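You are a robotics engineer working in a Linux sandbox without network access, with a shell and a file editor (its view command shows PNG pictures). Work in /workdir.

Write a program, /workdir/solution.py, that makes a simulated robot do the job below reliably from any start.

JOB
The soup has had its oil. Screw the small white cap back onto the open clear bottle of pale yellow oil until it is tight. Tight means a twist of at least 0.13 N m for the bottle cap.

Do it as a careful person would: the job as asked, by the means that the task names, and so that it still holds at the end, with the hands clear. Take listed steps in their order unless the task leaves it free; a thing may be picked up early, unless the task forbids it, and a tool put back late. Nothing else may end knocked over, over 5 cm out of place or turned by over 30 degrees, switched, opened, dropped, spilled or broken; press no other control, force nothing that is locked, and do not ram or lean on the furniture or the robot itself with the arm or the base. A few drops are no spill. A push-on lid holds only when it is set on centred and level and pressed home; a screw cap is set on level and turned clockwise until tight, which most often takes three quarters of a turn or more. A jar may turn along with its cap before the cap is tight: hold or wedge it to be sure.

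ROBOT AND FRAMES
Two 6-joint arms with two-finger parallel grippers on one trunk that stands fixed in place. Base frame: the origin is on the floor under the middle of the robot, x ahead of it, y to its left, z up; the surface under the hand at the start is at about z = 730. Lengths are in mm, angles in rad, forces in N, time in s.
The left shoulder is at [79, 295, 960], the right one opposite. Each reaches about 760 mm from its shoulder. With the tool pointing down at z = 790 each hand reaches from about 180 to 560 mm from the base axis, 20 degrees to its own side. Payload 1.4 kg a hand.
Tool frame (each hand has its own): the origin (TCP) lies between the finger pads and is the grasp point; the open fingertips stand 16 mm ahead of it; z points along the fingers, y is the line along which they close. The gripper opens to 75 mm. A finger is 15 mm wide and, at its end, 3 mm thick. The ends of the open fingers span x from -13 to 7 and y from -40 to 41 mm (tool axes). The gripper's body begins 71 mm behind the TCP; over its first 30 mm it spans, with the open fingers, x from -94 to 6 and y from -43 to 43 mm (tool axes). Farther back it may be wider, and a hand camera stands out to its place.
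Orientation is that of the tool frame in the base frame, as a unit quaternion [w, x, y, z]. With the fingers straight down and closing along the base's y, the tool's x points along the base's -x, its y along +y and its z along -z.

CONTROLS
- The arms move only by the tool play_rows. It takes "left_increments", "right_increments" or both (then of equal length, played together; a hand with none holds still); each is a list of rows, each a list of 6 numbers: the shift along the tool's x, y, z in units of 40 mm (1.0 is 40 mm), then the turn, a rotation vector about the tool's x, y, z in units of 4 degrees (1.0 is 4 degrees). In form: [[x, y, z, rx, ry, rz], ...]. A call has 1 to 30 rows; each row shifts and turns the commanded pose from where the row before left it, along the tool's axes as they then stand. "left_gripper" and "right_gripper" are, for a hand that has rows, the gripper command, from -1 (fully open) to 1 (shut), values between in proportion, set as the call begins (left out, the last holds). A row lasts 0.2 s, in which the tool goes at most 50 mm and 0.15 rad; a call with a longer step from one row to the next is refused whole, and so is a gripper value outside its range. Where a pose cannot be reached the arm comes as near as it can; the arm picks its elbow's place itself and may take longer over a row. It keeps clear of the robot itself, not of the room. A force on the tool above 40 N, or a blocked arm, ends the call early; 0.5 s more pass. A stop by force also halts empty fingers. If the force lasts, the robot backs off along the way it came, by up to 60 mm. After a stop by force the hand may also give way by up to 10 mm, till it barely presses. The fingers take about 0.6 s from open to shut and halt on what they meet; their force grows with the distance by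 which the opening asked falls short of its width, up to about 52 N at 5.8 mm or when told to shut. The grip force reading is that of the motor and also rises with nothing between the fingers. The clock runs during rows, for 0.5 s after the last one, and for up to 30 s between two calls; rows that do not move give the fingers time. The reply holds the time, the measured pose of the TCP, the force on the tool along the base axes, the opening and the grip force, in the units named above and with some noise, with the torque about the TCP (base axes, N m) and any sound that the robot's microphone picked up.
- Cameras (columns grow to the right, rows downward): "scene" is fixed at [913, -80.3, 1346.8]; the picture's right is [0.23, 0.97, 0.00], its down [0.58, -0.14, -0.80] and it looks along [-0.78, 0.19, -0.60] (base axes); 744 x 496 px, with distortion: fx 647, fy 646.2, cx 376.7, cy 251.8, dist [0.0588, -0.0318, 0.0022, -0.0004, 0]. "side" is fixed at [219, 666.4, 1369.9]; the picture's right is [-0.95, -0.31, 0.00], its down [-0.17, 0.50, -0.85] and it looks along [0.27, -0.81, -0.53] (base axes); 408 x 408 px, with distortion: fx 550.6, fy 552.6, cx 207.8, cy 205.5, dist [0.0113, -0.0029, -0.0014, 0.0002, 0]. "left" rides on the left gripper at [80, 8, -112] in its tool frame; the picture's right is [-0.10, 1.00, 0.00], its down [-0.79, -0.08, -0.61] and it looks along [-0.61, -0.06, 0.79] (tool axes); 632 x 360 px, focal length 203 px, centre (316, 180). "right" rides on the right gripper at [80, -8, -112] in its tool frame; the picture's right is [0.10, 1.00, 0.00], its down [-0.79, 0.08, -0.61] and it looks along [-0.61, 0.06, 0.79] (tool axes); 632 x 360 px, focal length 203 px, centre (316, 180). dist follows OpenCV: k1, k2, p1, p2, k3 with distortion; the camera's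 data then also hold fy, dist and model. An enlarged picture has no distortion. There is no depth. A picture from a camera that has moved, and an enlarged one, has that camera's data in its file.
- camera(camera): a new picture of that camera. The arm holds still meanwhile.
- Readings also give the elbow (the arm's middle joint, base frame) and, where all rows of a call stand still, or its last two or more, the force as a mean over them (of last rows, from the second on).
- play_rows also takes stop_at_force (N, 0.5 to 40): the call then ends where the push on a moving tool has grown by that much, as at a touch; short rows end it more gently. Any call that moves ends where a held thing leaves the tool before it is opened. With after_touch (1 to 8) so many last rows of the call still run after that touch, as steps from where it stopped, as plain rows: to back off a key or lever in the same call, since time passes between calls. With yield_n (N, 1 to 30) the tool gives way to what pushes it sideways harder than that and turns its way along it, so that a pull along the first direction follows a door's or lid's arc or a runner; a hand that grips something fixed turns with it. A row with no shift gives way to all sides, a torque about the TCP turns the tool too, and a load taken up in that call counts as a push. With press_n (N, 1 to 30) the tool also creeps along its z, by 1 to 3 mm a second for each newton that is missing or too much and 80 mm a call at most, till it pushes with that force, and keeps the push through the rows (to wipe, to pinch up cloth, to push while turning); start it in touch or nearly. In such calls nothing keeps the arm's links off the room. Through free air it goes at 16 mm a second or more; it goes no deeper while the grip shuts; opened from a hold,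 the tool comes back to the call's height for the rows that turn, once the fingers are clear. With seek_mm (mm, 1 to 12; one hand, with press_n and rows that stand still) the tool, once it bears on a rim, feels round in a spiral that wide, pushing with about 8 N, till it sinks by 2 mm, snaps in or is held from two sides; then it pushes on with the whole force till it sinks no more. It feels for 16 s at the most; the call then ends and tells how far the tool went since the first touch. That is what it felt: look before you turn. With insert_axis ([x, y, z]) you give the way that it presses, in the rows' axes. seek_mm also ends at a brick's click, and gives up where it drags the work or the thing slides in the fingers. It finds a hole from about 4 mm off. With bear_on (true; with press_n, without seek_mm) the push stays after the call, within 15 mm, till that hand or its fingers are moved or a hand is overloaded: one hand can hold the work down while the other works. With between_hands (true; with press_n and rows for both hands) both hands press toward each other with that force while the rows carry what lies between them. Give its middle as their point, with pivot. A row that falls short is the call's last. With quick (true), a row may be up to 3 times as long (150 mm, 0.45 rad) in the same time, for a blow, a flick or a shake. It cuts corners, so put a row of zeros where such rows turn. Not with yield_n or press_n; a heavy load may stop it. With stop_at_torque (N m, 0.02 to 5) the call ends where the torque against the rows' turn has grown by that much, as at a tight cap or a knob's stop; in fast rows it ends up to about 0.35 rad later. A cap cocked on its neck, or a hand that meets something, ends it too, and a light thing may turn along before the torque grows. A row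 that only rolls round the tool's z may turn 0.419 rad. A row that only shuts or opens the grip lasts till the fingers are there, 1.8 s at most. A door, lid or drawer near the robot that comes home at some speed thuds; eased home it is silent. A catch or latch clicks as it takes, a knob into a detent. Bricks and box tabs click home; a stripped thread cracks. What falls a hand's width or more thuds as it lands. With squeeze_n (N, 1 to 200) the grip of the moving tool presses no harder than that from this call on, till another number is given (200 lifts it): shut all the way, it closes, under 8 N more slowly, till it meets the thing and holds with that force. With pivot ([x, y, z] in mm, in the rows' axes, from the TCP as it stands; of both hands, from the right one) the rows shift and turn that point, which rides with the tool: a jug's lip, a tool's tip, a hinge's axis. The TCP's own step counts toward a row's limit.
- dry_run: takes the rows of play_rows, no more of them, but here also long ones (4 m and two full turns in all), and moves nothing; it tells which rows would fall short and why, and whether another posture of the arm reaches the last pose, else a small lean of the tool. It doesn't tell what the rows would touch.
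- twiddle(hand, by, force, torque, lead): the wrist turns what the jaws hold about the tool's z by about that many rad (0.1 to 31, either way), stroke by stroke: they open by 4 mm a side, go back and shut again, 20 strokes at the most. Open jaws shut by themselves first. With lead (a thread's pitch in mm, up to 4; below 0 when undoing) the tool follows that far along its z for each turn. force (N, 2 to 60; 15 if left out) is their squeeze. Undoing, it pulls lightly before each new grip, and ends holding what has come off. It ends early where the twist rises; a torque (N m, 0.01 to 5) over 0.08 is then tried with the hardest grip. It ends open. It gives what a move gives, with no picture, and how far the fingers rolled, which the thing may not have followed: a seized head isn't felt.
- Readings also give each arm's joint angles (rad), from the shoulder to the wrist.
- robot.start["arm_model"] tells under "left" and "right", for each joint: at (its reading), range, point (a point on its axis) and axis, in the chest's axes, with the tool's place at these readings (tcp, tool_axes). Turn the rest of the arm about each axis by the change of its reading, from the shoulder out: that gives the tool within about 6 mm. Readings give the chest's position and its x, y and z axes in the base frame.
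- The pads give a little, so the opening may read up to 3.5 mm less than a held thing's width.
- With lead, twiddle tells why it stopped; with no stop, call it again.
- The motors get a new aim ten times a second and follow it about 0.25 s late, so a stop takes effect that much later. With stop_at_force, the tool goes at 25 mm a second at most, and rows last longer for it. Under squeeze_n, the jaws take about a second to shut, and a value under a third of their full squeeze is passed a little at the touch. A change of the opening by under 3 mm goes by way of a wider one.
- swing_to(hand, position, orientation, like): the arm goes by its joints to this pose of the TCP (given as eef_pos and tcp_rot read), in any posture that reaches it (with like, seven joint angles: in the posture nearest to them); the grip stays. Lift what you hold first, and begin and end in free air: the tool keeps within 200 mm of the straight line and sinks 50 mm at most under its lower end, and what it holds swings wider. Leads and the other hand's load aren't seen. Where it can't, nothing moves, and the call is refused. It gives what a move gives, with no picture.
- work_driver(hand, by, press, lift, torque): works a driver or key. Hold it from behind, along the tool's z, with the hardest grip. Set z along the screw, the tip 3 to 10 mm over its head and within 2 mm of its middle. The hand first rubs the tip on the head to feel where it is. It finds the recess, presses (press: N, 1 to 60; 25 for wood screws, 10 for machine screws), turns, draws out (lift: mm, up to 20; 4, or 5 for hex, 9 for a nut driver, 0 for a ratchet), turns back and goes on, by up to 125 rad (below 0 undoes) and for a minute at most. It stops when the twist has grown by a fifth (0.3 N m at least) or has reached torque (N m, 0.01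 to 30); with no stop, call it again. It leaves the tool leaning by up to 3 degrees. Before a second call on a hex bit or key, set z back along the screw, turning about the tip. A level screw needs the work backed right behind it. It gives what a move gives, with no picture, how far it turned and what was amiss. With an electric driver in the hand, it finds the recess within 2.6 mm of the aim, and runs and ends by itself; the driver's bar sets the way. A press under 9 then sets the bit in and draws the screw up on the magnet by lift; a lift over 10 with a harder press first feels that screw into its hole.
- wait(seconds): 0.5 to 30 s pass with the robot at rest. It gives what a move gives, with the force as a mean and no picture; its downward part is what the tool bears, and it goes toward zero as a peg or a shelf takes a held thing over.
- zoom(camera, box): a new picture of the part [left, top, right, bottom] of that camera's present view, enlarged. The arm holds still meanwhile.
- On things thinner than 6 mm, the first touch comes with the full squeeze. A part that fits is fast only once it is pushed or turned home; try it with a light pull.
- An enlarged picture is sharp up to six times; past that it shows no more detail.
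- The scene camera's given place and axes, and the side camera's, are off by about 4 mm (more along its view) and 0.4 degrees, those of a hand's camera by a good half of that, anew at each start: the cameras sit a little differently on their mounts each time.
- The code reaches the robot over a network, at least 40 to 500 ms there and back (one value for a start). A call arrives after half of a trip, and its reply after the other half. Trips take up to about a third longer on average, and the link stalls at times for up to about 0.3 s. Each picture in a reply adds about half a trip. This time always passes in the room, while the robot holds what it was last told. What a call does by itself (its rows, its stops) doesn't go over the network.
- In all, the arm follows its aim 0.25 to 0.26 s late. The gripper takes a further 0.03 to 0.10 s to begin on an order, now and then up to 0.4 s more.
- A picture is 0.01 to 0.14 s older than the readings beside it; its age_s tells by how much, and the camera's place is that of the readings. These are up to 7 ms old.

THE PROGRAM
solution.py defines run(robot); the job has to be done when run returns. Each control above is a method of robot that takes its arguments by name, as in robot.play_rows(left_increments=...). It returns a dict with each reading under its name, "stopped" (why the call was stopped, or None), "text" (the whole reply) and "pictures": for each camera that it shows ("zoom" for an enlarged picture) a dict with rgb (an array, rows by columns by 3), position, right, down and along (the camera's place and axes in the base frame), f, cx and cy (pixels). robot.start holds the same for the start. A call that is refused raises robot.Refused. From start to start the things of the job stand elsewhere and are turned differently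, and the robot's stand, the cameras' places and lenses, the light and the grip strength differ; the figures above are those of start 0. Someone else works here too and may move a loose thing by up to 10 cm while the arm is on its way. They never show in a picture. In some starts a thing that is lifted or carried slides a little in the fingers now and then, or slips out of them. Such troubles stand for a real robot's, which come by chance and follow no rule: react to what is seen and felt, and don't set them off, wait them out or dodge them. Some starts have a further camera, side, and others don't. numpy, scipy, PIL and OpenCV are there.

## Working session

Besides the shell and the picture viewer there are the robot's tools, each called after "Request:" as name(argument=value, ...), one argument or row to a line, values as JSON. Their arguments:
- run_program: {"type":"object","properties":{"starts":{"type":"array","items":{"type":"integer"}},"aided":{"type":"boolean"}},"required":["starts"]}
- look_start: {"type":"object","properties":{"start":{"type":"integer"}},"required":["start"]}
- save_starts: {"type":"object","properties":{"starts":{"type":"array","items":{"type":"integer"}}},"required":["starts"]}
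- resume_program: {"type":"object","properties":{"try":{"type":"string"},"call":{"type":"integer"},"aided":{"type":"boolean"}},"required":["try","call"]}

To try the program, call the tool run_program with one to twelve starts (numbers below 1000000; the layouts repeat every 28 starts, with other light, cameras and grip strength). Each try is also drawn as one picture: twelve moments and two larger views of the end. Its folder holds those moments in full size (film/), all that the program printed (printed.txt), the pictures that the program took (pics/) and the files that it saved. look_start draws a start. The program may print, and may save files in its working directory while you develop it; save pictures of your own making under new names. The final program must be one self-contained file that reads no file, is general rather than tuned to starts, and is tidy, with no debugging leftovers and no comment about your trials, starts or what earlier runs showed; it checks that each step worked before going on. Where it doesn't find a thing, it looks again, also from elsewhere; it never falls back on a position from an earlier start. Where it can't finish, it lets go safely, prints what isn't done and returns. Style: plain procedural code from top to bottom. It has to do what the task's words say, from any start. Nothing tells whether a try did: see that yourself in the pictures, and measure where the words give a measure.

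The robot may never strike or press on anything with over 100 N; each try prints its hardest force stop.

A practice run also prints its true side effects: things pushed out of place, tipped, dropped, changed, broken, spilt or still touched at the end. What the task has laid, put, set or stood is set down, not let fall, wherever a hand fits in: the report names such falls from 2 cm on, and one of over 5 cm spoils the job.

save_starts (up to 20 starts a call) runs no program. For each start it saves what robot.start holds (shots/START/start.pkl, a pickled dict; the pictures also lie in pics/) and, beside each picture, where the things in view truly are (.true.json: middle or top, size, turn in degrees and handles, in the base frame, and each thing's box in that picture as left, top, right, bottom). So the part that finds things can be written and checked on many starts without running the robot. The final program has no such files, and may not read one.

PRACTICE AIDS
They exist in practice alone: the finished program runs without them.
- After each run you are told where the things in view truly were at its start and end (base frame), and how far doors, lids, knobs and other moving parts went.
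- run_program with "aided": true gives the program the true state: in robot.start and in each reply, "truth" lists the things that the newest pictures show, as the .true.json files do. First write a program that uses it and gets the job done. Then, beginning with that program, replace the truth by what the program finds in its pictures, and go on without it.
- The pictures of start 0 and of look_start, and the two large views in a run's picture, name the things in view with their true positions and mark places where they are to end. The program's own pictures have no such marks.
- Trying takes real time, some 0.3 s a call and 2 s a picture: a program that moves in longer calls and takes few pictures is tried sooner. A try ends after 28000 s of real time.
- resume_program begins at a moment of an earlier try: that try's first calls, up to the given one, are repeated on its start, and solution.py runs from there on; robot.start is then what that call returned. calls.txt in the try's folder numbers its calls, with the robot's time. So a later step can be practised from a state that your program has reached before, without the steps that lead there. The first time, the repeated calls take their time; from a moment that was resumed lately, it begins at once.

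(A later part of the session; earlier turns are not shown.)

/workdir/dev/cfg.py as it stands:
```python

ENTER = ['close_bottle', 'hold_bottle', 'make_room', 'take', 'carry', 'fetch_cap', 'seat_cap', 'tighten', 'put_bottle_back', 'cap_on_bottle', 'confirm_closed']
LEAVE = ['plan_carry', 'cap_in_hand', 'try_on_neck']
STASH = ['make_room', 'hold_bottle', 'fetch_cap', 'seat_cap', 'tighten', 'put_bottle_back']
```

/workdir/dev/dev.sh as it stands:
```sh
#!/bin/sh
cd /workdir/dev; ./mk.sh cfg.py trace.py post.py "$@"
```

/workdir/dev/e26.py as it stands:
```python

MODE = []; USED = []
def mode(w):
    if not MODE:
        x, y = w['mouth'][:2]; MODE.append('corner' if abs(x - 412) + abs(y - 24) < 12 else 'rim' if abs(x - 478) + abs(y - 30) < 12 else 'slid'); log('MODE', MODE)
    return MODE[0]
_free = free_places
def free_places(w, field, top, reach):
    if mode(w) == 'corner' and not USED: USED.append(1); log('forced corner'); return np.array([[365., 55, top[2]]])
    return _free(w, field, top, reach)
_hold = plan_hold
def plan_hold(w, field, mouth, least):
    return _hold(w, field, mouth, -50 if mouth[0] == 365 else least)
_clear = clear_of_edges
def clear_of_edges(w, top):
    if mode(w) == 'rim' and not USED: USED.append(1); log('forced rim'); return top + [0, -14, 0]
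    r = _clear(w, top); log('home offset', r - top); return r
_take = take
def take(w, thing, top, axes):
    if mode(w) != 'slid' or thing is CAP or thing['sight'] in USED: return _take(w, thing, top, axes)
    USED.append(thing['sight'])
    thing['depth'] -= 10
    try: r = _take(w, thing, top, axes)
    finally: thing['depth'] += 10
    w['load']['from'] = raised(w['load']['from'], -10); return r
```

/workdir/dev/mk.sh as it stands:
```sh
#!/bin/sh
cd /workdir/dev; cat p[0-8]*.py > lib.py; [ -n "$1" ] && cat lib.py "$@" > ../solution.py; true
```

```bash
cd /workdir/dev; sed -n 520,1010p lib.py
```

```text
        way, lead = np.sign(miss), present_lead(arm)
        lead = np.where(np.abs(miss) > 0.0012, way * np.maximum(0.6 * SLACK, way * lead) + 0.8 * miss, 0.7 * lead)
        play(world, arm, steps_to(arm["aim"], aim_for(arm, arm["q"], np.clip(lead, -0.05, 0.05)), 4, 0.1))
    raise Trouble(f"something keeps the {arm['hand']} hand from its place")


def raised(pose, height):
    return frame(pose[:3, 3] + height * UP, pose[:3, :3])


def reachable(arm, pose, spare=0.04):
    """Whether the arm reaches the pose with that much of each joint's range to spare.

    The elbow stays well bent: near full stretch the joints' friction reads as a large force."""
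    q, short = joints_for(arm, pose, arm["at"])
    within = np.abs(q - arm["range"].mean(1)) < np.ptp(arm["range"], axis=1) / 2 - spare
    return short < 1 and within.all() and q[2] > 0.78 + spare


def leaned(arm, pose):
    """The pose, with the fingers leaned away from the shoulder as far as it takes to reach it."""
    axis = np.cross(pose[:3, 3] - arm["points"][0], UP)
    for lean in np.arange(0, 60, 3) * DEG:
        trial = frame(pose[:3, 3], rot(axis * lean / np.linalg.norm(axis)) @ pose[:3, :3])
        if reachable(arm, trial):
            return trial
    raise Trouble(f"the {arm['hand']} hand cannot reach {pose[:3, 3].round()}")


def way_up(arm, pose):
    """Poses straight above pose, up to where the whole hand is over everything on the table."""
    rise = SAFE_HEIGHT - apply(pose, hand_parts(arm, OPEN))[..., 2].min()
    if rise < 8:
        return []
    return [leaned(arm, raised(pose, height)) for height in np.linspace(0, rise, int(rise / 35) + 2)[1:]]


def rise(world, arm):
    way = way_up(arm, true_pose(arm))
    if way:
        move(world, arm, *way)
    if arm["aim in doubt"]:
        arm["aim in doubt"] = not renew_aim(world, arm)


def go_to(world, arm, pose):
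    """Straight up, across by the joints, and straight down to pose, leaning where the reach calls for it."""
    rise(world, arm)
    way = [*way_up(arm, pose)[::-1], leaned(arm, pose)]
    q = joints_for(arm, way[0], arm["at"])[0]
    steer(world, arm, np.linspace(arm["q"], q, int(np.abs(q - arm["q"]).max() / 0.09) + 2)[1:])
    if len(way) > 1:
        move(world, arm, *way[1:])


def grip(world, arm, opening, squeeze=200):
    """Sets the jaws' opening in mm and waits till they stand still, with the arm relaxed where it is."""
    options = {arm["hand"] + "_gripper": 1 - 2 * opening / OPEN, "squeeze_n": squeeze}
    aims = steps_to(arm["aim"], aim_for(arm, arm["q"]), 40, 0.14)
    play(world, arm, aims + aims[-1:] * 3, **options)
    before = np.inf
    while abs(arm["width"] - opening) > 2 and abs(arm["width"] - before) > 0.6:
        before = arm["width"]
        play(world, arm, [arm["aim"]])
    return arm["width"]


# ---------------------------------------------------------------- measuring the cap and the mouth

CAP_RADIUS, CAP_TOP_RADIUS = 13.0, 12.9
RIM_HEIGHT = 14.8
MOUTH_RADIUS = 9.15
BOTTLE_HEIGHT, BOTTLE_RADIUS = 145.0, 22.0
STEP_KERNEL = np.r_[[-1.0] * 7, 0, [1.0] * 7][None] / 7


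def circle(pose, radii, count=72):
    """Points round the pose's z axis: one row for each direction, one column for each radius."""
    angles = np.arange(count) * 2 * np.pi / count
    directions = np.c_[np.cos(angles), np.sin(angles), np.zeros(count)]
    return apply(pose, directions[:, None] * np.reshape(radii, (1, -1, 1)))


def dark_line(profiles):
    """How much darker each place of the radial profiles (0.1 mm apart) is than both its sides."""
    light = cv2.blur(np.log(profiles.mean(2) + 15), (7, 1))
    return np.minimum(np.roll(light, 13, 1), np.roll(light, -13, 1)) * 0.5 \
        + 0.25 * (np.roll(light, 13, 1) + np.roll(light, -13, 1)) - light


def tint(logs):
    """Blue over green, which shadows leave alone: lower on the cap's top than on the cloth."""
    return logs[..., 2] - logs[..., 1]


def end_of_top(profiles):
    """How sharply the tint rises at each place of the radial profiles from the lowest before it."""
    blue = cv2.blur(tint(np.log(profiles + 15)), (3, 3))
    burnt_out = profiles[..., 2] > 243
    lowest = np.minimum.accumulate(cv2.blur(blue, (9, 1)) + burnt_out, axis=1)
    return cv2.filter2D(np.clip(blue - lowest, 0, 0.08), -1, STEP_KERNEL)


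def end_of_colour(profiles):
    """How sharply each place of the radial profiles departs from the colour at their beginning."""
    logs = cv2.blur(np.log(profiles + 15), (3, 3))
    apart = np.linalg.norm(logs - np.median(logs[:, :10], axis=(0, 1)), axis=2)
    return cv2.filter2D(np.minimum(np.maximum.accumulate(apart, axis=1), 0.3), -1, STEP_KERNEL)


def fit_circle(view, centre, radius, response, least, height_freedom):
    """Fits a nearly level circle of known radius to where the response passes least, beginning at centre.

    Returns its centre and the share of it that the picture bears out."""
    pose = first = frame(centre)
    offsets, freedom = np.arange(-45, 46) * 0.1, np.array([9, 9, height_freedom, 0.02, 0.02, 0.01])
    image, share = blur(view["rgb"].astype(np.float32), 0.7), 0.0
    for window in (3.0, 2.0, 1.2, 0.8):
        points = circle(pose, radius + offsets)
        profiles, seen = sample(view, image, points)
        score = cv2.blur(response(profiles).astype(np.float32), (3, 1)) * (np.abs(offsets) <= window)
        best, good = score.argmax(1), (score.max(1) > least) & seen.all(1)
        if good.sum() < 12:
            return centre, 0.0
        found = project(view, points[np.arange(len(best)), best])[good]
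        outward = (project(view, points[:, -1]) - project(view, points[:, 0]))[good] / 9
        along = np.gradient(project(view, points[:, 45]), axis=0)[good]
        normal = np.c_[along[:, 1], -along[:, 0]]
        normal /= (normal * outward).sum(1, keepdims=True)

        def misses(trial):
            return ((found - project(view, circle(trial, [radius])[good, 0])) * normal).sum(1)

        for _ in range(5):
            miss = misses(pose)
            slope = np.array([(miss - misses(nudged(pose, step))) / step.sum()
                              for step in np.diag([0.2] * 3 + [0.01] * 3)]).T
            weight = 5 / (1 + (miss / (0.2 * window)) ** 2)
            rows = np.vstack([slope * weight[:, None], np.diag(1 / freedom)])
            pose = nudged(pose, np.linalg.lstsq(rows, np.r_[miss * weight, gap(pose, first) / freedom], rcond=None)[0])
        share = (np.abs(misses(pose)) < 0.35).sum() / len(best)
    return pose[:3, 3], share


def ring_search(view, centre, reach, radius, measure):
    """The level place within reach of centre where measure, given the picture laid level, is best."""
    offsets = np.arange(-reach - radius - 4, reach + radius + 4, 0.4)
    points = grid(centre[0] + offsets, centre[1] + offsets, centre[2])
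    flat, seen = sample(view, view["rgb"].astype(np.float32), points)
    score = np.where(seen & (np.linalg.norm(points - centre, axis=2) < reach), measure(np.log(flat + 15)), -1)
    return points[np.unravel_index(score.argmax(), score.shape)].astype(float)


def band(inner, outer, cell=0.4, angle=0.0, width=np.pi):
    """A kernel that takes the mean over a ring, or over a sector of it."""
    x, y = np.mgrid[-int(outer / cell):int(outer / cell) + 1, -int(outer / cell):int(outer / cell) + 1] * cell
    inside = (np.hypot(x, y) >= inner) & (np.hypot(x, y) <= outer) & (np.abs(wrap(np.arctan2(y, x) - angle)) <= width)
    return (inside / inside.sum()).astype(np.float32)


def mouth_measure(flat, cell=0.4):
    """High where a ring of the mouth's size is darker than both its sides, all round."""
    light, score = flat.mean(2), 0
    for angle in np.arange(8) * np.pi / 4:
        inner, ring, outer = (cv2.filter2D(light, -1, band(MOUTH_RADIUS + a, MOUTH_RADIUS + b, cell, angle, np.pi / 8))
                              for a, b in ((-3.6, -1.7), (-0.7, 0.7), (1.7, 3.6)))
        score = score + np.clip(np.minimum(inner, outer) - ring, -0.1, 0.2) / 8
    return score


def cap_measure(flat, cell=0.4):
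    """High where the edge of an even disc of the cap's size is less blue than what lies round it."""
    blue, inside = blur(tint(flat), 0.4 / cell), band(0, CAP_TOP_RADIUS - 3, cell)
    mean = cv2.filter2D(blue, -1, inside)
    score = -np.sqrt(np.maximum(cv2.filter2D(blur(blue, 0.7 / cell) ** 2, -1, inside) - mean ** 2, 0))
    for angle in np.arange(8) * np.pi / 4:
        edge, outer = (cv2.filter2D(blue, -1, band(CAP_TOP_RADIUS + a, CAP_TOP_RADIUS + b, cell, angle, np.pi / 8))
                       for a, b in ((-2, -0.4), (0.5, 3)))
        score = score + np.clip(outer - edge, -0.05, 0.07) / 8
    return score


def plain_disc_measure(flat, cell=0.4):
    """High where an even, pale disc of the cap's size differs in colour from what lies round it."""
    flat = blur(flat, 0.4 / cell)
    middle, score = cv2.filter2D(flat, -1, band(0, 6, cell)), 0
    for angle in np.arange(8) * np.pi / 4:
        sectors = [cv2.filter2D(flat, -1, band(a, b, cell, angle, np.pi / 8)) for a, b in ((3, 7), (8, 10.5), (13, 15))]
        inner, edge, outer = np.linalg.norm(sectors - middle, axis=3)
        score = score + np.clip(outer - 2 * np.maximum(inner, edge), -0.2, 0.2)
    return score * (tint(middle) > -0.25)


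def measure_mouth(view, guess, reach, height_freedom):
    centre = ring_search(view, guess, reach, MOUTH_RADIUS, mouth_measure)
    return fit_circle(view, centre, MOUTH_RADIUS, dark_line, 0.15, height_freedom)


def measure_cap(view, guess, reach, height_freedom):
    centres = [ring_search(view, guess, within, CAP_TOP_RADIUS, cap_measure) for within in (reach, 3)]
    fits = [fit_circle(view, centre, CAP_TOP_RADIUS, end_of_top, 0.015, height_freedom) for centre in centres]
    point, share = max(fits, key=lambda fit: fit[1])
    # A cap that lies upside down shows its dark inside, and does not count.
    middle, rim = sample(view, view["rgb"], circle(frame(point), [5, CAP_TOP_RADIUS - 1]))[0].mean((0, 2))
    return point, share * (middle > 0.45 * rim)


def measure_screwed_cap(view, guess, reach, height_freedom):
    """The cap on the bottle may show against food instead of cloth; then any change of colour marks its edge."""
    point, share = measure_cap(view, guess, reach, height_freedom)
    if share >= 0.5:
        return point, share
    centre = ring_search(view, guess, reach, CAP_TOP_RADIUS, plain_disc_measure)
    fit = fit_circle(view, centre, CAP_TOP_RADIUS - 0.7, end_of_colour, 0.06, height_freedom)
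    return fit if fit[1] > share else (point, share)


# ---------------------------------------------------------------- the table and what stands on it

MAP_CELL = 5.0
MAP = grid(np.arange(100, 800, MAP_CELL), np.arange(-400, 650, MAP_CELL), TABLE)
PLACES = grid(np.arange(200, 780, 1.0), np.arange(-300, 560, 1.0), TABLE)
TALLEST = 160
TRAY_HEIGHT = 20
SOUP_HEIGHT = 100


def balanced(view):
    """The picture's log colours, zero at the white of the cloth."""
    logs = np.log(blur(view["rgb"].astype(np.float32), 0.7) + 15)
    table, seen = sample(view, logs, MAP[40:110, 30:140])
    table = table[seen & (table[..., 1] > np.log(25))]  # Not where the robot is painted out
    if len(table) < 50:
        return logs - np.float32(np.log(200))
    return logs - np.median(table[table[:, 1] >= np.percentile(table[:, 1], 70)], axis=0)


def disc(radius):
    return cv2.getStructuringElement(cv2.MORPH_ELLIPSE, (2 * int(radius) + 1,) * 2)


def pale(logs):
    return (logs[..., 1] > -0.9) & (logs[..., 1] - logs[..., 2] < 0.1)


def bare_cloth(view):
    """Where, on the CLOTH grid, the picture shows nothing but the flowered cloth."""
    logs, seen = sample(view, balanced(view), CLOTH)
    red, green, blue = logs.transpose(2, 0, 1)
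    likely = seen & (green > -1.25) & (green - blue < 0.12)
    # The cloth's flowers are pink; those on the bottle's label are purple.
    flowers = (likely & (red > blue) & (np.minimum(red - green, 2 * (blue - green)) > 0.08)).astype(np.uint8)
    flowers = cv2.morphologyEx(flowers, cv2.MORPH_OPEN, disc(1))
    return cv2.morphologyEx(flowers, cv2.MORPH_CLOSE, disc(24 / CELL), borderValue=0) & likely


def largest(mask):
    labels = cv2.connectedComponents(mask.astype(np.uint8))[1]
    return mask & (labels == np.bincount(labels[mask], minlength=1).argmax())


def map_table(views):
    """How high the things on each cell of MAP may be, and which cells belong to the table.

    Nothing reaches above a line of sight that ends on bare cloth.  The largest covered area is
    the tray, on which only what is coloured in every picture stands tall."""
    heights = np.arange(0, TALLEST, 5.0)[:, None, None]
    voxels = (MAP + heights[..., None] * UP).reshape(-1, MAP.shape[1], 3)
    shape, over_cloth, over_pale, coloured = (len(heights), *MAP.shape[:2]), False, 0, 0
    for view in views:
        eye, logs = view["pose"][:3, 3], balanced(view)
        ends = eye + (voxels - eye) * (eye[2] - TABLE) / np.maximum(eye[2] - voxels[..., 2:], 1)
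        cells = ((ends - CLOTH[0, 0]) / CELL).astype(np.float32)
        over_cloth |= cv2.remap(bare_cloth(view), cells[..., 1], cells[..., 0], cv2.INTER_NEAREST) > 0
        white, seen = sample(view, cv2.erode(pale(logs).astype(np.float32), disc(1)), voxels)
        over_pale += seen & (white > 0.5)
        coloured += seen & (sample(view, logs[..., 0], voxels)[0] > -1.2)
    over_cloth, over_pale = over_cloth.reshape(shape), over_pale.reshape(shape)
    cloth = cv2.morphologyEx(over_cloth[0].astype(np.uint8), cv2.MORPH_OPEN, disc(2)) & (over_pale[0] > 1)
    cloth &= largest(cv2.dilate(cloth, disc(5)) > 0)
    table = cv2.fillConvexPoly(np.zeros_like(cloth), cv2.convexHull(cv2.findNonZero(cloth)), 1) > 0
    tops = np.where(over_cloth, heights, TALLEST).min(0) * (cv2.erode(table.astype(np.uint8), disc(3)) > 0)
    covered = cv2.morphologyEx((tops > 0).astype(np.uint8), cv2.MORPH_OPEN, disc(3)) > 0
    tray = cv2.dilate(largest(covered).astype(np.uint8), disc(2)) > 0
    tops = np.where(tray, TRAY_HEIGHT * (tops > 0), tops) * covered
    possible = (coloured >= 3).reshape(shape) & ~over_cloth
    solid = possible & (over_pale == 0)
    # A reflection on the soup is pale in one picture only.
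    for k in range(int(SOUP_HEIGHT / 5) + 1):
        solid[k] |= cv2.morphologyEx((possible[k] & (over_pale[k] < 2)).astype(np.uint8), cv2.MORPH_OPEN, disc(14)) > 0
    footing = table & (cv2.dilate(covered.astype(np.uint8), disc(30 / MAP_CELL)) > 0)
    tall = cv2.morphologyEx((solid * (heights + 10)).max(0) * footing, cv2.MORPH_OPEN, disc(1))
    return np.maximum(tops, tall).astype(np.float32), table


def distances(point):
    """How far each cell of MAP is from a point, seen from above."""
    return np.linalg.norm((MAP - point)[..., :2], axis=2)


def unmap(tops, top, radius):
    """Takes a thing off the map, with the scraps that it leaves round it; the tray stays, if it stands on that."""
    away = distances(top)
    for height in (TRAY_HEIGHT, 0):
        higher = tops > height
        others = ndimage.binary_propagation(higher & (away > 2 * radius), mask=higher & (away >= radius))
        tops[higher & ~others] = height
    tray = cv2.morphologyEx(largest(tops > 0).astype(np.uint8), cv2.MORPH_CLOSE, disc(120 / MAP_CELL))
    if tray[away < radius].mean() > 0.7:
        tops[away < radius] = TRAY_HEIGHT


def best_places(score, places, count, apart):
    found = []
    for _ in range(count):
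        best = np.unravel_index(score.argmax(), score.shape)
        found.append(places[best].astype(float))
        score = np.where(np.linalg.norm(places - places[best], axis=2) < apart, -np.inf, score)
    return found


def likely_mouths(views, height):
    """Places of the mouth, best first: a dark ring at the bottle's height, with yellow oil under it."""
    places, total = PLACES + height * UP, 0
    for view in views:
        logs = balanced(view)
        yellow = np.clip((logs[..., :2].min(2) - logs[..., 2] - 0.1) / 0.2, 0, 1) * (logs[..., 1] > -1.3)
        oil = np.mean([sample(view, yellow.astype(np.float32), PLACES + up * UP)[0] for up in (25, 50, 70)], 0)
        flat, seen = sample(view, np.log(view["rgb"].astype(np.float32) + 15), places)
        ring = cv2.dilate(mouth_measure(flat, 1.0), disc(4))
        total = total + seen * (np.clip(ring - 0.03, 0, 1) + 0.04 * np.minimum(blur(oil, 4), 0.5))
    return best_places(blur(total, 2), places, 4, 30)


def shaded_wall(view, red, places):
    """How much darker the picture is where a cap's wall would face the camera than over and beside it."""
    toward = (view["pose"][:3, 3] - places) * [1, 1, 0]
    toward /= np.linalg.norm(toward, axis=2, keepdims=True) + 1e-6
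    wall, aside = places + CAP_RADIUS * toward - 9 * UP, 24 * np.cross(UP, toward)
    dark, *light = (blur(sample(view, red, points)[0], 2.5) for points in (wall, wall + aside, wall - aside, places))
    return np.clip(np.min(light, 0) - dark, 0, 0.3)


def likely_caps(views, height):
    """Places of the cap's rim, best first: an even white disc, the more so with a shaded wall under it."""
    places, total = PLACES + height * UP, 0
    for view in views:
        logs = balanced(view)
        flat, seen = sample(view, logs, places)
        middle = blur(flat, 4)
        white = seen & (middle[..., 1] > -0.7) & (tint(middle) > -0.25)
        score = np.clip(cap_measure(flat, 1.0), 0, 1) * (1 + 10 * shaded_wall(view, logs[..., 0], places))
        total = total + cv2.dilate(score * white, disc(3))
    return best_places(blur(total, 2), places, 4, 30)


def without_robot(world, view):
    """The view with both arms, as they stand now, painted black."""
    rgb, parts = view["rgb"].copy(), []
    for arm in (world["left"], world["right"]):
        joints = linkage(arm, arm["q"])[1][1:4, None] + np.mgrid[-50:50:3j, -50:50:3j, -50:50:3j].reshape(3, -1).T
        parts += [*apply(true_pose(arm), hand_parts(arm, arm["width"])), joints[:2], joints[1:]]
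    for part in parts:
        ahead = rays_to(view["pose"], part.reshape(-1, 3))[:, 2] > 15
        if ahead.any():
            outline = cv2.convexHull(project(view, part.reshape(-1, 3)[ahead]).astype(np.int32))
            cv2.fillConvexPoly(rgb, outline, (0, 0, 0))
            cv2.polylines(rgb, [outline], True, (0, 0, 0), 7)
    return dict(view, rgb=rgb)


# ---------------------------------------------------------------- planning

# How the left hand takes each thing: the point taken, as a height under the thing's measured top
# and as a place in the tool frame; the jaws' opening; their squeeze; the widths that show it is held.
CAP = {"name": "cap", "depth": 5.5, "in_hand": np.array([0.5, 0, 11]), "opening": 46, "squeeze": 22,
       "widths": (22.5, 27.5), "radius": CAP_RADIUS, "weight": 0.0, "sight": "cap"}
OPEN_BOTTLE = {"name": "bottle", "depth": 18, "in_hand": np.zeros(3), "opening": 56, "squeeze": 45,
               "widths": (17, 24), "radius": BOTTLE_RADIUS, "weight": 1.2, "sight": "mouth"}
CAPPED_BOTTLE = dict(OPEN_BOTTLE, depth=9, widths=(21, 27.5), sight="capped")
TILTS = np.array([0, 12, 24, 32, 40, 47]) * DEG
LOW_LIFT, HIGH_LIFT = 18, 38  # Over the cloth, and over the tray's rim


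def column(top, radius):
    """Points that fill the top of an upright cylinder."""
    return circle(frame(top), np.linspace(0, radius, 8), 32).reshape(-1, 3)


def clearances(world, *things):
    """The distance from every place over MAP to the mapped things and to these, given as points."""
    tops = world["tops"].copy()
    for points in things:
        added = np.zeros_like(tops)
        cells = np.clip(np.round((points[:, :2] - MAP[0, 0, :2]) / MAP_CELL), 0, np.array(tops.shape) - 1).astype(int)
        np.maximum.at(added, tuple(cells.T), points[:, 2] - TABLE)
        tops = np.maximum(tops, cv2.morphologyEx(added, cv2.MORPH_CLOSE, disc(2)))
    solid = (np.arange(0, 300, MAP_CELL)[:, None, None] <= tops) & (tops > 0)
    distance = ndimage.distance_transform_edt(~solid) - ndimage.distance_transform_edt(solid)
    return MAP_CELL * distance.transpose(1, 2, 0)


def room(field, points):
    cells = (np.reshape(points, (-1, 3)) - MAP[0, 0]) / MAP_CELL
    return ndimage.map_coordinates(field, cells.T, order=1, mode="nearest").min()


def azimuth(arm, point):
    return np.arctan2(*(point - arm["points"][0])[1::-1])


def grasp_pose(thing, top, axes):
    return frame(top - thing["depth"] * UP - axes @ thing["in_hand"], axes)


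def plan_grasp(world, field, thing, route, tilts):
    """The left tool's axes that take a thing's top along the route with most room, and that room."""
    arm, best, most = world["left"], (None, -np.inf), -np.inf
    hand = hand_parts(arm, thing["opening"])
    for tilt in tilts:
        for turn in sorted(np.arange(-100, 101, 10) * DEG, key=abs):
            axes = tool_axes(azimuth(arm, route[0]) + turn, tilt)
            poses, cost = [grasp_pose(thing, top, axes) for top in route], 6 * tilt + abs(turn)
            if 20 - cost > most:
                space = min(20, *(room(field, apply(pose, hand)) for pose in poses))
                if space - cost > most and all(reachable(arm, pose, 0.06) for pose in poses):
                    best, most = (axes, space), space - cost
    return best


def plan_carry(world, field, thing, top, target):
    """How to carry a thing low over the table: the tool's axes, the lift, and the room left."""
    for lift in (LOW_LIFT, HIGH_LIFT):
        route = np.linspace(top, target, int(np.linalg.norm(target - top) / 15) + 3)
        feet = [column(np.r_[point[:2], TABLE + lift], thing["radius"]) for point in route]
        space = room(field, feet) - min(room(field, feet[0]) - 10, 0) * (lift > LOW_LIFT)
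        if space >= 8:
            stations = [top, *np.linspace(top, target, 4) + lift * UP, target]
            axes, space = plan_grasp(world, field, thing, stations, TILTS)
            return axes, lift, space
    return None, 0, -np.inf


def hold_pose(mouth, heading):
    """The right hand lies almost level round the bottle's body, its camera just over the table."""
    return frame(mouth - 61 * UP - 9 * level(heading), tool_axes(heading, 77 * DEG))


def plan_hold(world, field, mouth, least):
    """The right hand's heading, and the left hand's first and last heading in a stroke; or None."""
    left, right, best, most = world["left"], world["right"], None, -np.inf
    hand, turnable = hand_parts(right, OPEN), None
    for heading in np.arange(10, 111, 5) * DEG:
        pose = hold_pose(mouth, heading)
        space = room(field, apply(pose, hand))
        wrist_clear = mouth[0] - 275 * np.cos(heading) - 35 * np.sin(heading) > 210
        if space < least or not wrist_clear or not reachable(right, pose):
            continue
        if turnable is None:
            turnable = [turn for turn in azimuth(left, mouth) + np.arange(0, 120, 5) * DEG
                        if reachable(left, frame(mouth + 24 * UP, tool_axes(turn, 0)), 0.05)]
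        stroke = [turn for turn in turnable if -50 * DEG < turn - heading < 22 * DEG]
        if len(stroke) > 8 and min(space, 25) + len(stroke) > most:
            best, most = {"heading": heading, "stroke": (stroke[-1], stroke[0])}, min(space, 25) + len(stroke)
    return best


def usable_table(world):
    """The table's cells, without those where a thing would not come down."""
    return world["table"] & np.all([distances(place) > MAP_CELL for place in world["bad places"]], axis=0)


def clear_of_edges(world, top):
    """The place close to top that has most room to the tray's rim, the table's edge and other things."""
    tops, away = world["tops"], distances(top)
    even = usable_table(world) & (cv2.morphologyEx(tops, cv2.MORPH_GRADIENT, disc(1)) == 0)
    to_edge, to_tall = (MAP_CELL * ndimage.distance_transform_edt(free) for free in (even, tops <= TRAY_HEIGHT))
    # The bowl's clear rim reaches beyond the soup that is mapped.
    score = np.where(away < 14, np.minimum(np.minimum(to_edge, 45), to_tall - 10) - 0.2 * away, -np.inf)
    return np.r_[MAP[np.unravel_index(score.argmax(), score.shape)][:2], top[2]]


def free_places(world, field, top, reach):
    """Where else on bare cloth, within reach of the left shoulder, a thing's top could be; nearest first."""
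    inside = cv2.erode(usable_table(world).astype(np.uint8), disc(50 / MAP_CELL)) > 0
    near = distances(world["left"]["points"][0]) < reach
    places = MAP[::4, ::4][(inside & near & (field[..., 1] > 50))[::4, ::4]].astype(float)
    places[:, 2] = top[2]
    return places[np.argsort(np.linalg.norm(places - top, axis=1))][:60]
```

```bash
cd /workdir/dev; sed -n 1010,1490p lib.py; cat post.py | head -80
```

```text
# ---------------------------------------------------------------- finding the bottle and the cap

PARKED = {"left": frame([370, 310, 990], tool_axes(-10 * DEG, 0)), "right": frame([330, -340, 1000], tool_axes(0, 0))}
LOOKOUTS = [frame(place, tool_axes(heading * DEG, tilt * DEG)) for place, heading, tilt in (
    ([480, 200, 970], 30, 10), ([410, 70, 990], -60, 0), ([560, 60, 990], -20, 20),
    ([480, -30, 1000], -40, 20), ([340, 160, 1000], -70, 15), ([560, 260, 990], 0, 20))]
# For each thing to be seen: its name, how it is searched for and measured, its height over the
# table, the least share of its circle that must show, and the first lookout.
SIGHTS = {"cap": ("upright cap", likely_caps, measure_cap, RIM_HEIGHT, 0.5, 0),
          "mouth": ("open bottle", likely_mouths, measure_mouth, BOTTLE_HEIGHT, 0.45, 1),
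          "capped": ("closed bottle", likely_caps, measure_screwed_cap, BOTTLE_HEIGHT + 3, 0.4, 1)}


def fixed_views(world):
    return [without_robot(world, look(world, name)) for name in world["cameras"][:-2]]


def locate(world, sight, guess, reach=20, view=None):
    """The bottle's mouth or the cap's rim near guess, by the left camera; None if it is not there."""
    _, _, measure, height, least, _ = SIGHTS[sight]
    guess = np.r_[guess[:2], TABLE + height]
    point, share = measure(close_up(world, view or look(world, "left"), guess, reach + 30), guess, reach, 0.7)
    # A circle just where it is expected may show a little less.
    return point if share >= least or (share >= 0.34 and np.linalg.norm(point - guess) < 4) else None


def find(world, sight, views):
    """Searches the whole table, from one lookout after another; adds the pictures to views."""
    name, likely, _, height, _, first = SIGHTS[sight]
    for pose in LOOKOUTS[first:] + LOOKOUTS[:first]:
        go_to(world, world["left"], pose)
        view = look(world, "left")
        views.append(without_robot(world, view))
        for guess in likely(views[-5:], height):
            point = locate(world, sight, guess, 15, view)
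            if point is not None:
                return point
    raise Trouble(f"the {name} is nowhere to be seen")


def look_round(world):
    """Finds the bottle and the cap, and maps everything else."""
    views = world.pop("first views", [])
    for pose in (frame([390, -130, 990], tool_axes(80 * DEG, 0)), PARKED["right"]):
        go_to(world, world["right"], pose)
        views.append(without_robot(world, look(world, "right")))
    views += fixed_views(world)
    world["cap"] = find(world, "cap", views)
    world["mouth"] = find(world, "mouth", views)
    world["tops"], world["table"] = map_table(views)
    unmap(world["tops"], world["mouth"], 36)
    unmap(world["tops"], world["cap"], 28)


def look_down(world, top, heading):
    go_to(world, world["left"], frame(top + 72 * UP, tool_axes(heading, 0)))
    return look(world, "left")


def confirm_mouth(world, heading, reach):
    mouth = locate(world, "mouth", world["mouth"], 20, look_down(world, world["mouth"], heading))
    if mouth is None or np.linalg.norm(mouth - world["mouth"]) > reach:
        raise Trouble("the bottle is not where it was")
    world["mouth"] = mouth


# ---------------------------------------------------------------- taking and carrying

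def still_held(world, thing):
    return thing["widths"][0] < world["left"]["width"] < thing["widths"][1]


def close_on(world, thing, pose):
    """Shuts the left hand at pose; where it has drifted meanwhile, it takes a new grip."""
    arm = world["left"]
    for last in (False, False, True):
        settle(world, arm, pose)
        if thing is not CAP:
            grip(world, arm, 0, 10)
        grip(world, arm, 0, thing["squeeze"])
        if not still_held(world, thing):
            raise Trouble(f"the left hand missed the {thing['name']}")
        drift = (np.linalg.inv(pose) @ true_pose(arm))[:3, 3]
        if last or np.all(np.abs(drift) < [3.5, 6, 2.8]):
            return
        grip(world, arm, thing["opening"])


def take(world, thing, top, axes):
    """Takes a thing with the left hand, after a last look from close by; returns its top."""
    arm = world["left"]
    grip(world, arm, thing["opening"])
    go_to(world, arm, raised(grasp_pose(thing, top, axes), 48))
    view = look(world, "left")
    # The closed bottle has just been measured from above, which is surer than this slanted view.
    if thing is not CAPPED_BOTTLE:
        top = locate(world, thing["sight"], top, 20, view)
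    if top is None:
        raise Trouble(f"the {thing['name']} is not where it was")
    pose = grasp_pose(thing, top, axes)
    move(world, arm, leaned(arm, raised(pose, 30)), raised(pose, 8), shift=10)
    move(world, arm, pose, shift=4)
    close_on(world, thing, pose)
    world["load"] = {"thing": thing, "from": true_pose(arm), "lift": 0}
    return top


def carry(world, goal, lift):
    """Carries the left hand's load level and low to goal, sets it down and lets go."""
    arm, load = world["left"], world["load"]
    load["lift"], arm["bears"] = lift, load["thing"]["weight"]
    over = frame(np.r_[true_pose(arm)[:2, 3], goal[2, 3] + lift], goal[:3, :3])
    move(world, arm, over, shift=8)
    settle(world, arm, over, 4)
    move(world, arm, raised(goal, lift), shift=14)
    set_down(world, goal)


def set_down(world, goal):
    """Lowers the left hand's load till it stands, and only then lets go.

    Where the hand stays far above the goal, the load has either met something or slid down in the
    fingers.  It is then let go only at the place it came from, where the touch tells which it was."""
    arm, load, thing = world["left"], world["load"], world["load"]["thing"]
    move(world, arm, raised(goal, 2), shift=5, free=False)
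    arm["bears"] = 0.0
    for depth in (2, 6, 10):
        move(world, arm, raised(goal, -depth), shift=3, free=False)
        short = true_pose(arm)[2, 3] - goal[2, 3]
        if not 1.5 < short < 8:
            break
    held = still_held(world, thing)
    if held and short >= 8 and goal is not load["from"]:
        load["lift"] += short
        load["stuck at"] = apply(true_pose(arm), thing["in_hand"])
        raise Trouble(f"the {thing['name']} does not come down to the table")
    if short < 8 and "stuck at" in load:
        world["bad places"].append(load["stuck at"])
    del world["load"]
    grip(world, arm, thing["opening"])
    if not held:
        raise Trouble(f"the {thing['name']} slipped out of the fingers")


def shift_thing(world, thing, top, target, axes, lift):
    top = take(world, thing, top, axes)
    if thing is OPEN_BOTTLE:
        world.setdefault("home", top)
    carry(world, frame(np.r_[(target - top)[:2], 0]) @ world["load"]["from"], lift)


def free_left_hand(world):
    """Puts a load that is still held back where it came from, opens the hand and lifts it."""
    arm, load = world["left"], world.get("load")
    if load and still_held(world, load["thing"]):
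        if load["lift"]:
            carry(world, load["from"], load["lift"])
        else:
            go_to(world, arm, raised(load["from"], 14))
            set_down(world, load["from"])
    world.pop("load", None)
    arm["bears"] = 0.0
    if arm["width"] < 39:
        grip(world, arm, CAP["opening"])
    rise(world, arm)


def free_both_hands(world):
    right = world["right"]
    go_to(world, world["left"], PARKED["left"])
    world.pop("stroke", None)
    if right["width"] < OPEN - 5:
        grip(world, right, OPEN - 25)
        grip(world, right, OPEN)
    go_to(world, right, PARKED["right"])


# ---------------------------------------------------------------- making room and holding the bottle

def bottle_places(world):
    """Yields places where both hands can work on the bottle, each with its plan and the carries there."""
    mouth = world["mouth"]
    plan = plan_hold(world, clearances(world), mouth, 10)
    if plan:
        yield mouth, plan, []
    field = clearances(world, column(world["cap"], CAP_RADIUS))
    for place in free_places(world, field, mouth, 435):
        plan = np.linalg.norm((place - world["cap"])[:2]) > 110 and plan_hold(world, field, place, 20)
        if plan:
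            axes, lift, space = plan_carry(world, field, OPEN_BOTTLE, mouth, place)
            if space > -8:
                yield place, plan, [(OPEN_BOTTLE, place, axes, lift)]


def beside_holder(world, mouth, pose):
    """The clearances with the bottle, and the right hand at pose, as further obstacles."""
    holder = apply(pose, hand_parts(world["right"], OPEN)).reshape(-1, 3)
    return clearances(world, column(mouth, BOTTLE_RADIUS), holder)


def cap_carries(world, mouth, plan):
    """The carries after which the cap can be taken from straight above while the bottle is held; or None."""
    cap, later = world["cap"], beside_holder(world, mouth, hold_pose(mouth, plan["heading"]))
    if plan_grasp(world, later, CAP, [cap], [0])[1] > 12:
        return []
    field = clearances(world, column(mouth, BOTTLE_RADIUS))
    for place in free_places(world, later, cap, 470):
        if plan_grasp(world, later, CAP, [place], [0])[1] > 18:
            axes, lift, space = plan_carry(world, field, CAP, cap, place)
            if space > 2:
                return [(CAP, place, axes, lift)]
    return None


def make_room(world):
    """Brings the bottle and the cap to where the hands can work on them; returns the plan for holding."""
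    for mouth, plan, carries in islice(bottle_places(world), 8):
        further = cap_carries(world, mouth, plan)
        if further is not None:
            for thing, place, axes, lift in carries + further:
                shift_thing(world, thing, world[thing["sight"]], place, axes, lift)
                world[thing["sight"]] = place
            return plan
    raise Trouble("there is no place where the hands reach both the bottle and the cap")


def bottle_picture(world):
    """The scene camera's log picture of the bottle's body; not a number where the robot hides it."""
    view = without_robot(world, look(world, "scene"))
    across, down = np.meshgrid(np.arange(-18, 18.0), np.arange(45, 140.0))
    points = world["mouth"] + across[..., None] * view["pose"][:3, 0] - down[..., None] * UP
    logs = np.where(view["rgb"].any(2, keepdims=True), np.log(view["rgb"].astype(np.float32) + 15), np.nan)
    return sample(view, logs, points)[0].ravel()


def likeness(one, other):
    shown = np.isfinite(one + other)
    return np.corrcoef(one[shown], other[shown])[0, 1] if shown.mean() > 0.15 else 1.0


def hold_bottle(world, plan):
    left, right, heading = world["left"], world["right"], plan["heading"]
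    confirm_mouth(world, azimuth(left, world["mouth"]), 10)
    before, pose = bottle_picture(world), hold_pose(world["mouth"], heading)
    go_to(world, left, PARKED["left"])
    go_to(world, right, frame(pose[:3, 3] + 150 * UP - 40 * level(heading), tool_axes(heading, 45 * DEG)))
    look(world, "right")
    for height in (180, 90):
        move(world, right, raised(pose, height))
        if likeness(bottle_picture(world), before) < 0.6:
            raise Trouble("the bottle is not where it was")
    move(world, right, raised(pose, 12), shift=15)
    move(world, right, pose, shift=5)
    settle(world, right, pose, 2)
    grip(world, right, 0, 10)
    grip(world, right, 0)
    check_holder(world)
    confirm_mouth(world, plan["stroke"][0], 20)
    world.update(stroke=plan["stroke"], turned=0.0)


def check_holder(world):
    if not 30 < world["right"]["width"] < 46:
        raise Trouble("the right hand does not hold the bottle")


# ---------------------------------------------------------------- putting the cap on

def fetch_cap(world):
    field = beside_holder(world, world["mouth"], true_pose(world["right"]))
    axes, space = plan_grasp(world, field, CAP, [world["cap"]], [0])
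    if space < 3:
        raise Trouble("the left hand has no room to take the cap")
    world["cap"] = take(world, CAP, world["cap"], axes)
    world["cap as load"] = world["load"]


def cap_in_hand(world, view, expected):
    """The middle of the cap's rim in the left tool's frame."""
    arm = world["left"]
    if not still_held(world, CAP):
        raise Trouble("the cap slipped out of the fingers")
    guess = apply(true_pose(arm), expected)
    point, share = measure_cap(close_up(world, view, guess, 30), guess, 6, 1.0)
    rim = apply(np.linalg.inv(true_pose(arm)), point)
    if share < 0.3 or np.any(np.abs(rim - [0.5, 0, 5.5]) > [6, 4, 5]):
        raise Trouble("the cap has shifted in the fingers")
    return rim


def try_on_neck(world, rim, heading):
    """Lowers the held cap at places round the measured mouth; tells whether it sank over the neck."""
    arm, axes, mouth = world["left"], tool_axes(heading, 0), world["mouth"] + RIM_HEIGHT * UP
    drift, depths = np.zeros(3), []
    for count in range(12):
        # A touch lower than expected means that the camera judged its distance short.
        ahead = np.clip(0.65 * (min(depths, default=0.7) - 0.7), -2.5, 2.5) * level(heading)
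        target = mouth + ahead + 0.75 * np.sqrt(max(count - 1, 0)) * level(2.4 * count)
        touching = frame(target - drift - axes @ rim, axes)
        if count == 0:
            move(world, arm, raised(touching, 8), shift=8)
            settle(world, arm, raised(touching, 8), 1.2)
        move(world, arm, raised(touching, 5), raised(touching, -7), shift=2.5)
        miss = apply(true_pose(arm), rim) - target
        drift[:2] += 0.7 * miss[:2]
        depths.append(-miss[2])
        if depths[-1] > 3:
            move(world, arm, raised(touching, -18), shift=2.5)
            if (target - apply(true_pose(arm), rim))[2] > 7.5:
                return still_held(world, CAP)
    return False


def seat_cap(world):
    """Sets the cap level on the neck; returns where its rim then is."""
    arm, axes = world["left"], tool_axes(world["stroke"][0], 0)
    rim = apply(np.linalg.inv(true_pose(arm)), world["cap"]) * [1, 0, 1]
    for _ in range(3):
        go_to(world, arm, frame(world["mouth"] + 56 * UP - axes @ rim, axes))
        view = look(world, "left")
        rim = cap_in_hand(world, view, rim)
        mouth = locate(world, "mouth", world["mouth"], 8, view)
        if mouth is not None:
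            world["mouth"] = mouth
        if try_on_neck(world, rim, world["stroke"][0]):
            del world["load"]
            return apply(true_pose(arm), rim)
    raise Trouble("the cap does not go onto the neck")


def turn_cap(world, rim, start, angle):
    """Turns the left hand from start, clockwise about the cap."""
    pose = frame(rim) @ frame(0, rot(-angle * UP)) @ frame(-rim) @ start
    return move(world, world["left"], pose, turn=0.06, free=False)


def regrip(world, rim, heading):
    arm, pose = world["left"], grasp_pose(CAP, rim - 2 * UP, tool_axes(heading, 0))
    grip(world, arm, 40)
    move(world, arm, pose, shift=10)
    settle(world, arm, pose, 2)


def tighten(world, rim):
    """Turns the cap, stroke by stroke and pushing lightly, till it is tight.

    The wrist's own friction is what it feels while the cap runs free; only the rest counts as twist."""
    arm, (first, last) = world["left"], world["stroke"]
    strained, step = 0.0, 16 * DEG
    friction = world.setdefault("friction", [0.08])
    for _ in range(16):
        grip(world, arm, 0, 28)
        if not still_held(world, CAP):
            raise Trouble("the cap is not between the fingers")
        check_holder(world)
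        start, angle, arm["bears"] = true_pose(arm), 0.0, -3.0
        while angle < first - last - 0.01:
            step = min(step, first - last - angle)
            angle, world["turned"] = angle + step, world["turned"] + step
            reply = turn_cap(world, rim, start, angle)
            if reply["stopped"]:
                break
            felt = reply["left_moment"][2]
            twist = felt - np.clip(np.median(friction[:12]), 0.05, 0.2)
            friction.append(felt)
            strained = strained + step if twist > 0.17 else 0.0
            if twist > TIGHT or strained > 50 * DEG:
                arm["bears"], world["twist"] = 0.0, twist
                grip(world, arm, 40)
                return
            step = (3 if twist > 0.08 else 8 if world["turned"] > 150 * DEG else 16) * DEG
        arm["bears"] = 0.0
        regrip(world, rim, first)
    raise Trouble("the cap turns and turns without getting tight")


def unscrew(world, rim):
    """Turns the cap back by more than it has been turned on; it is then the left hand's load again."""
    arm, (first, last) = world["left"], world["stroke"]
    for _ in range(int((world["turned"] + 30 * DEG) / (first - last)) + 1):
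        regrip(world, rim, last)
        grip(world, arm, 0, 28)
        turn_cap(world, rim, true_pose(arm), last - first)
    world["load"] = world["cap as load"]


def cap_on_bottle(world):
    """Where the cap's rim is, if it covers the mouth of the held bottle; else None."""
    view = look_down(world, world["mouth"], world["stroke"][0])
    if locate(world, "mouth", world["mouth"], 12, view) is not None:
        return None
    rim = locate(world, "capped", world["mouth"], 6, view)
    return np.r_[(world["mouth"] if rim is None else rim)[:2], world["mouth"][2] + 4]


# ---------------------------------------------------------------- the job

TIGHT = 0.28  # N m: about twice the least twist that counts as tight
LEAST_TURN = 160 * DEG


def close_bottle(world):
    rim = cap_on_bottle(world) if "stroke" in world else None
    if rim is None:
        free_both_hands(world)
        look_round(world)
        plan = make_room(world)
        hold_bottle(world, plan)
        fetch_cap(world)
        rim = seat_cap(world)
    else:
        regrip(world, rim, world["stroke"][0])
    tighten(world, rim)
    if world["turned"] < LEAST_TURN and "unscrewed" not in world:
        world["unscrewed"] = True
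        unscrew(world, rim)
        raise Trouble("the cap binds too soon, so it may be cocked")
    if cap_on_bottle(world) is None:
        raise Trouble("the cap is not on the bottle")
    world["closed"] = True


def find_bottle(world, sight):
    """The bottle's top, with the hands off it: where it was left, or wherever else it stands."""
    free_both_hands(world)
    mouth = world["mouth"]
    top = locate(world, sight, mouth, 20, look_down(world, mouth, azimuth(world["left"], mouth)))
    return find(world, sight, fixed_views(world)) if top is None else top


def put_bottle_back(world):
    thing = CAPPED_BOTTLE if "closed" in world else OPEN_BOTTLE
    world["mouth"] = top = find_bottle(world, thing["sight"])
    home = np.r_[world["home"][:2], top[2]]
    if np.linalg.norm(home - top) < 25:
        return
    home = clear_of_edges(world, home)
    axes, lift, _ = plan_carry(world, clearances(world), thing, top, home)
    if axes is None:
        raise Trouble("there is no way to carry the bottle back")
    try:
        shift_thing(world, thing, top, home, axes, lift)
    finally:
        # Whether set down or slipped, the bottle is most likely under the hand.
        world["mouth"] = np.r_[true_pose(world["left"])[:2, 3], top[2]]


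def confirm_closed(world):
    if np.linalg.norm((find_bottle(world, "capped") - world["mouth"])[:2]) > 35:
        raise Trouble("the closed bottle does not stand where it was left")


def insist(world, step, tries):
    """Does a step, beginning anew with an empty left hand after each trouble; tells whether it got done."""
    for _ in range(tries):
        try:
            free_left_hand(world)
            step(world)
            return True
        except Exception as trouble:  # Whatever it was, the hands must still let go safely.
            print("Trouble:", trouble)
    return False


def run(robot):
    world = make_world(robot)
    world["first views"] = [without_robot(world, view) for view in world["views"]]
    closed = insist(world, close_bottle, 8)
    if "home" in world and not insist(world, put_bottle_back, 3):
        print("Not done: the bottle is not back in its place.")
    if not closed:
        print("Not done: the cap is not tight on the bottle.")
    elif insist(world, confirm_closed, 1):
        print(f"The cap is on and tight: {world['twist']:.2f} N m after {world['turned'] / DEG:.0f} degrees.")
    else:
        print("Not done: the cap was turned tight, but the bottle is not seen standing in its place.")
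    if not insist(world, free_both_hands, 3):
        print("Not done: the hands are not clear.")

_move = move
def move(world, arm, *g, **k):
    r = _move(world, arm, *g, **k)
    if k.get('turn') == 0.06: STATE['st'].append(f"{r['left_moment'][2]*100:.0f}/{-r['right_moment'][2]*100:.0f}")
    if k.get('shift') == 2.5: log('peck', rot(-world['stroke'][0] * UP) @ (apply(true_pose(arm), STATE['rim']) - world['mouth'] - RIM_HEIGHT * UP), 'F', r['left_force'][2])
    if arm['bears'] > 0 and np.linalg.norm(gap(g[-1], true_pose(arm))[:3]) > 5: log('loaded off', gap(g[-1], true_pose(arm))[:3], 'w', arm['width'])
    return r
_try = try_on_neck
def try_on_neck(w, rim, a): STATE['rim'] = rim; return _try(w, rim, a)
STATE['st'] = []
def _flush(w):
    if STATE['st']:
        l = STATE['robot'].last; log(f'#{STATE["robot"].n} stroke', true_pose(w['left'])[:3, 3] - w['mouth'], 'w', l['left_grip_width'], l['right_grip_width'], *STATE['st']); STATE['st'] = []
_grip = grip
def grip(w, *a): _flush(w); return _grip(w, *a)
watch('likeness', lambda r, *a: r < .9 and log('likeness', r))
watch('tighten', lambda r, w, rim: log('tighten ->', round(w['turned'], 2)))
watch('insist', lambda r, w, step, n: r or log('GAVE UP', step.__name__))
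_set_down = set_down
def set_down(w, goal):
    try: _set_down(w, goal)
    finally: log('set_down off', gap(goal, true_pose(w['left']))[:3], 'bad', w['bad places'])
```

```bash
cd /workdir/dev; grep 'loaded off' ../runs/0[3-6]*/log.txt | awk '{print}' | cut -c1-150 | tail -40; ./dev.sh e26.py
```

```text
../runs/048_start28026/log.txt:    loaded off [ 9.  -7.6 12.5] w 0.2
../runs/048_start28026/log.txt:  loaded off [ 7.6 -3.3 13.8] w 24.4
../runs/048_start777738/log.txt:    loaded off [-2.2  0.6  8.6] w 20.7
../runs/049_start230995/log.txt:    loaded off [-1.   0.9 -5.2] w 20.5
../runs/049_start230995/log.txt:    loaded off [ 3.4 -4.   3.6] w 19.8
../runs/049_start230995/log.txt:    loaded off [ 9.8 -9.1 17.6] w 19.7
../runs/052_start461614/log.txt:   loaded off [-1.4  0.3 -4.8] w 24.6
../runs/052_start94739/log.txt:    loaded off [-1.3  0.9 -5.3] w 20.5
../runs/052_start94739/log.txt:   loaded off [-3.1  0.7 -4.3] w 24.3
../runs/054_start248117/log.txt:    loaded off [-1.7  1.6 -5. ] w 20.9
../runs/054_start528591/log.txt:    loaded off [-0.6  0.3 -6.6] w 20.9
../runs/054_start528591/log.txt:    loaded off [-2.5  2.9 -3.8] w 20.9
../runs/054_start528591/log.txt:   loaded off [-0.7  0.9 -6.1] w 24.3
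../runs/054_start528591/log.txt:   loaded off [ 3.3 -3.1  2.4] w 24.3
../runs/054_start690809/log.txt:    loaded off [-1.2  2.1 -6. ] w 20.8
../runs/054_start690809/log.txt:    loaded off [-3.5  2.2 -3.5] w 20.8
../runs/054_start690809/log.txt:   loaded off [-1.7  4.2 -2.6] w 24.4
../runs/054_start763346/log.txt:    loaded off [-0.8 -0.4 14. ] w 20.4
../runs/056_start109845/log.txt:  loaded off [-2.   1.2 -6.2] w 20.6
../runs/056_start109845/log.txt:  loaded off [-2.6  0.9  8.4] w 20.6
../runs/057_start165502/log.txt:    loaded off [-0.7 -1.9 13.5] w 19.9
../runs/057_start277505/log.txt:    loaded off [-0.1  1.1 -5. ] w 20.8
../runs/057_start289263/log.txt:    loaded off [-1.8  2.3 -5.7] w 20.9
../runs/057_start463295/log.txt:    loaded off [-0.5  0.4 -5.4] w 20.6
../runs/057_start463295/log.txt:    loaded off [-3.8  1.2 -4.4] w 20.6
../runs/057_start546110/log.txt:    loaded off [-2.4  2.1 -7.2] w 21.0
../runs/057_start546110/log.txt:   loaded off [ 2.1 -2.8  3.8] w 24.6
../runs/057_start624430/log.txt:    loaded off [-3.8  1.2 -3.3] w 21.5
../runs/058_start289263/log.txt:    loaded off [-1.7  2.6 -4.9] w 21.1
../runs/058_start546110/log.txt:    loaded off [-1.1  1.2 -7.4] w 21.1
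../runs/064_start171183/log.txt:    loaded off [-0.7 -0.1 11.9] w 20.7
../runs/064_start315659/log.txt:    loaded off [-1.1  1.1 -7.2] w 20.5
../runs/064_start315659/log.txt:    loaded off [ 3.9 -2.   6.8] w 20.5
../runs/064_start315659/log.txt:  loaded off [-2.4  1.1 -5. ] w 20.5
../runs/064_start315659/log.txt:  loaded off [ 4.  -1.3 10.2] w 20.5
../runs/064_start315659/log.txt:    loaded off [-0.7 -0.2  6.5] w 20.3
../runs/064_start315659/log.txt:   loaded off [-2.2  1.4  8.9] w 24.6
../runs/064_start408991/log.txt:   loaded off [ 0.3  0.2 16.1] w 24.7
../runs/064_start582801/log.txt:    loaded off [ 0.4 -1.2  7.5] w 20.5
../runs/064_start582801/log.txt:   loaded off [-0.  -0.   8.7] w 24.6
```

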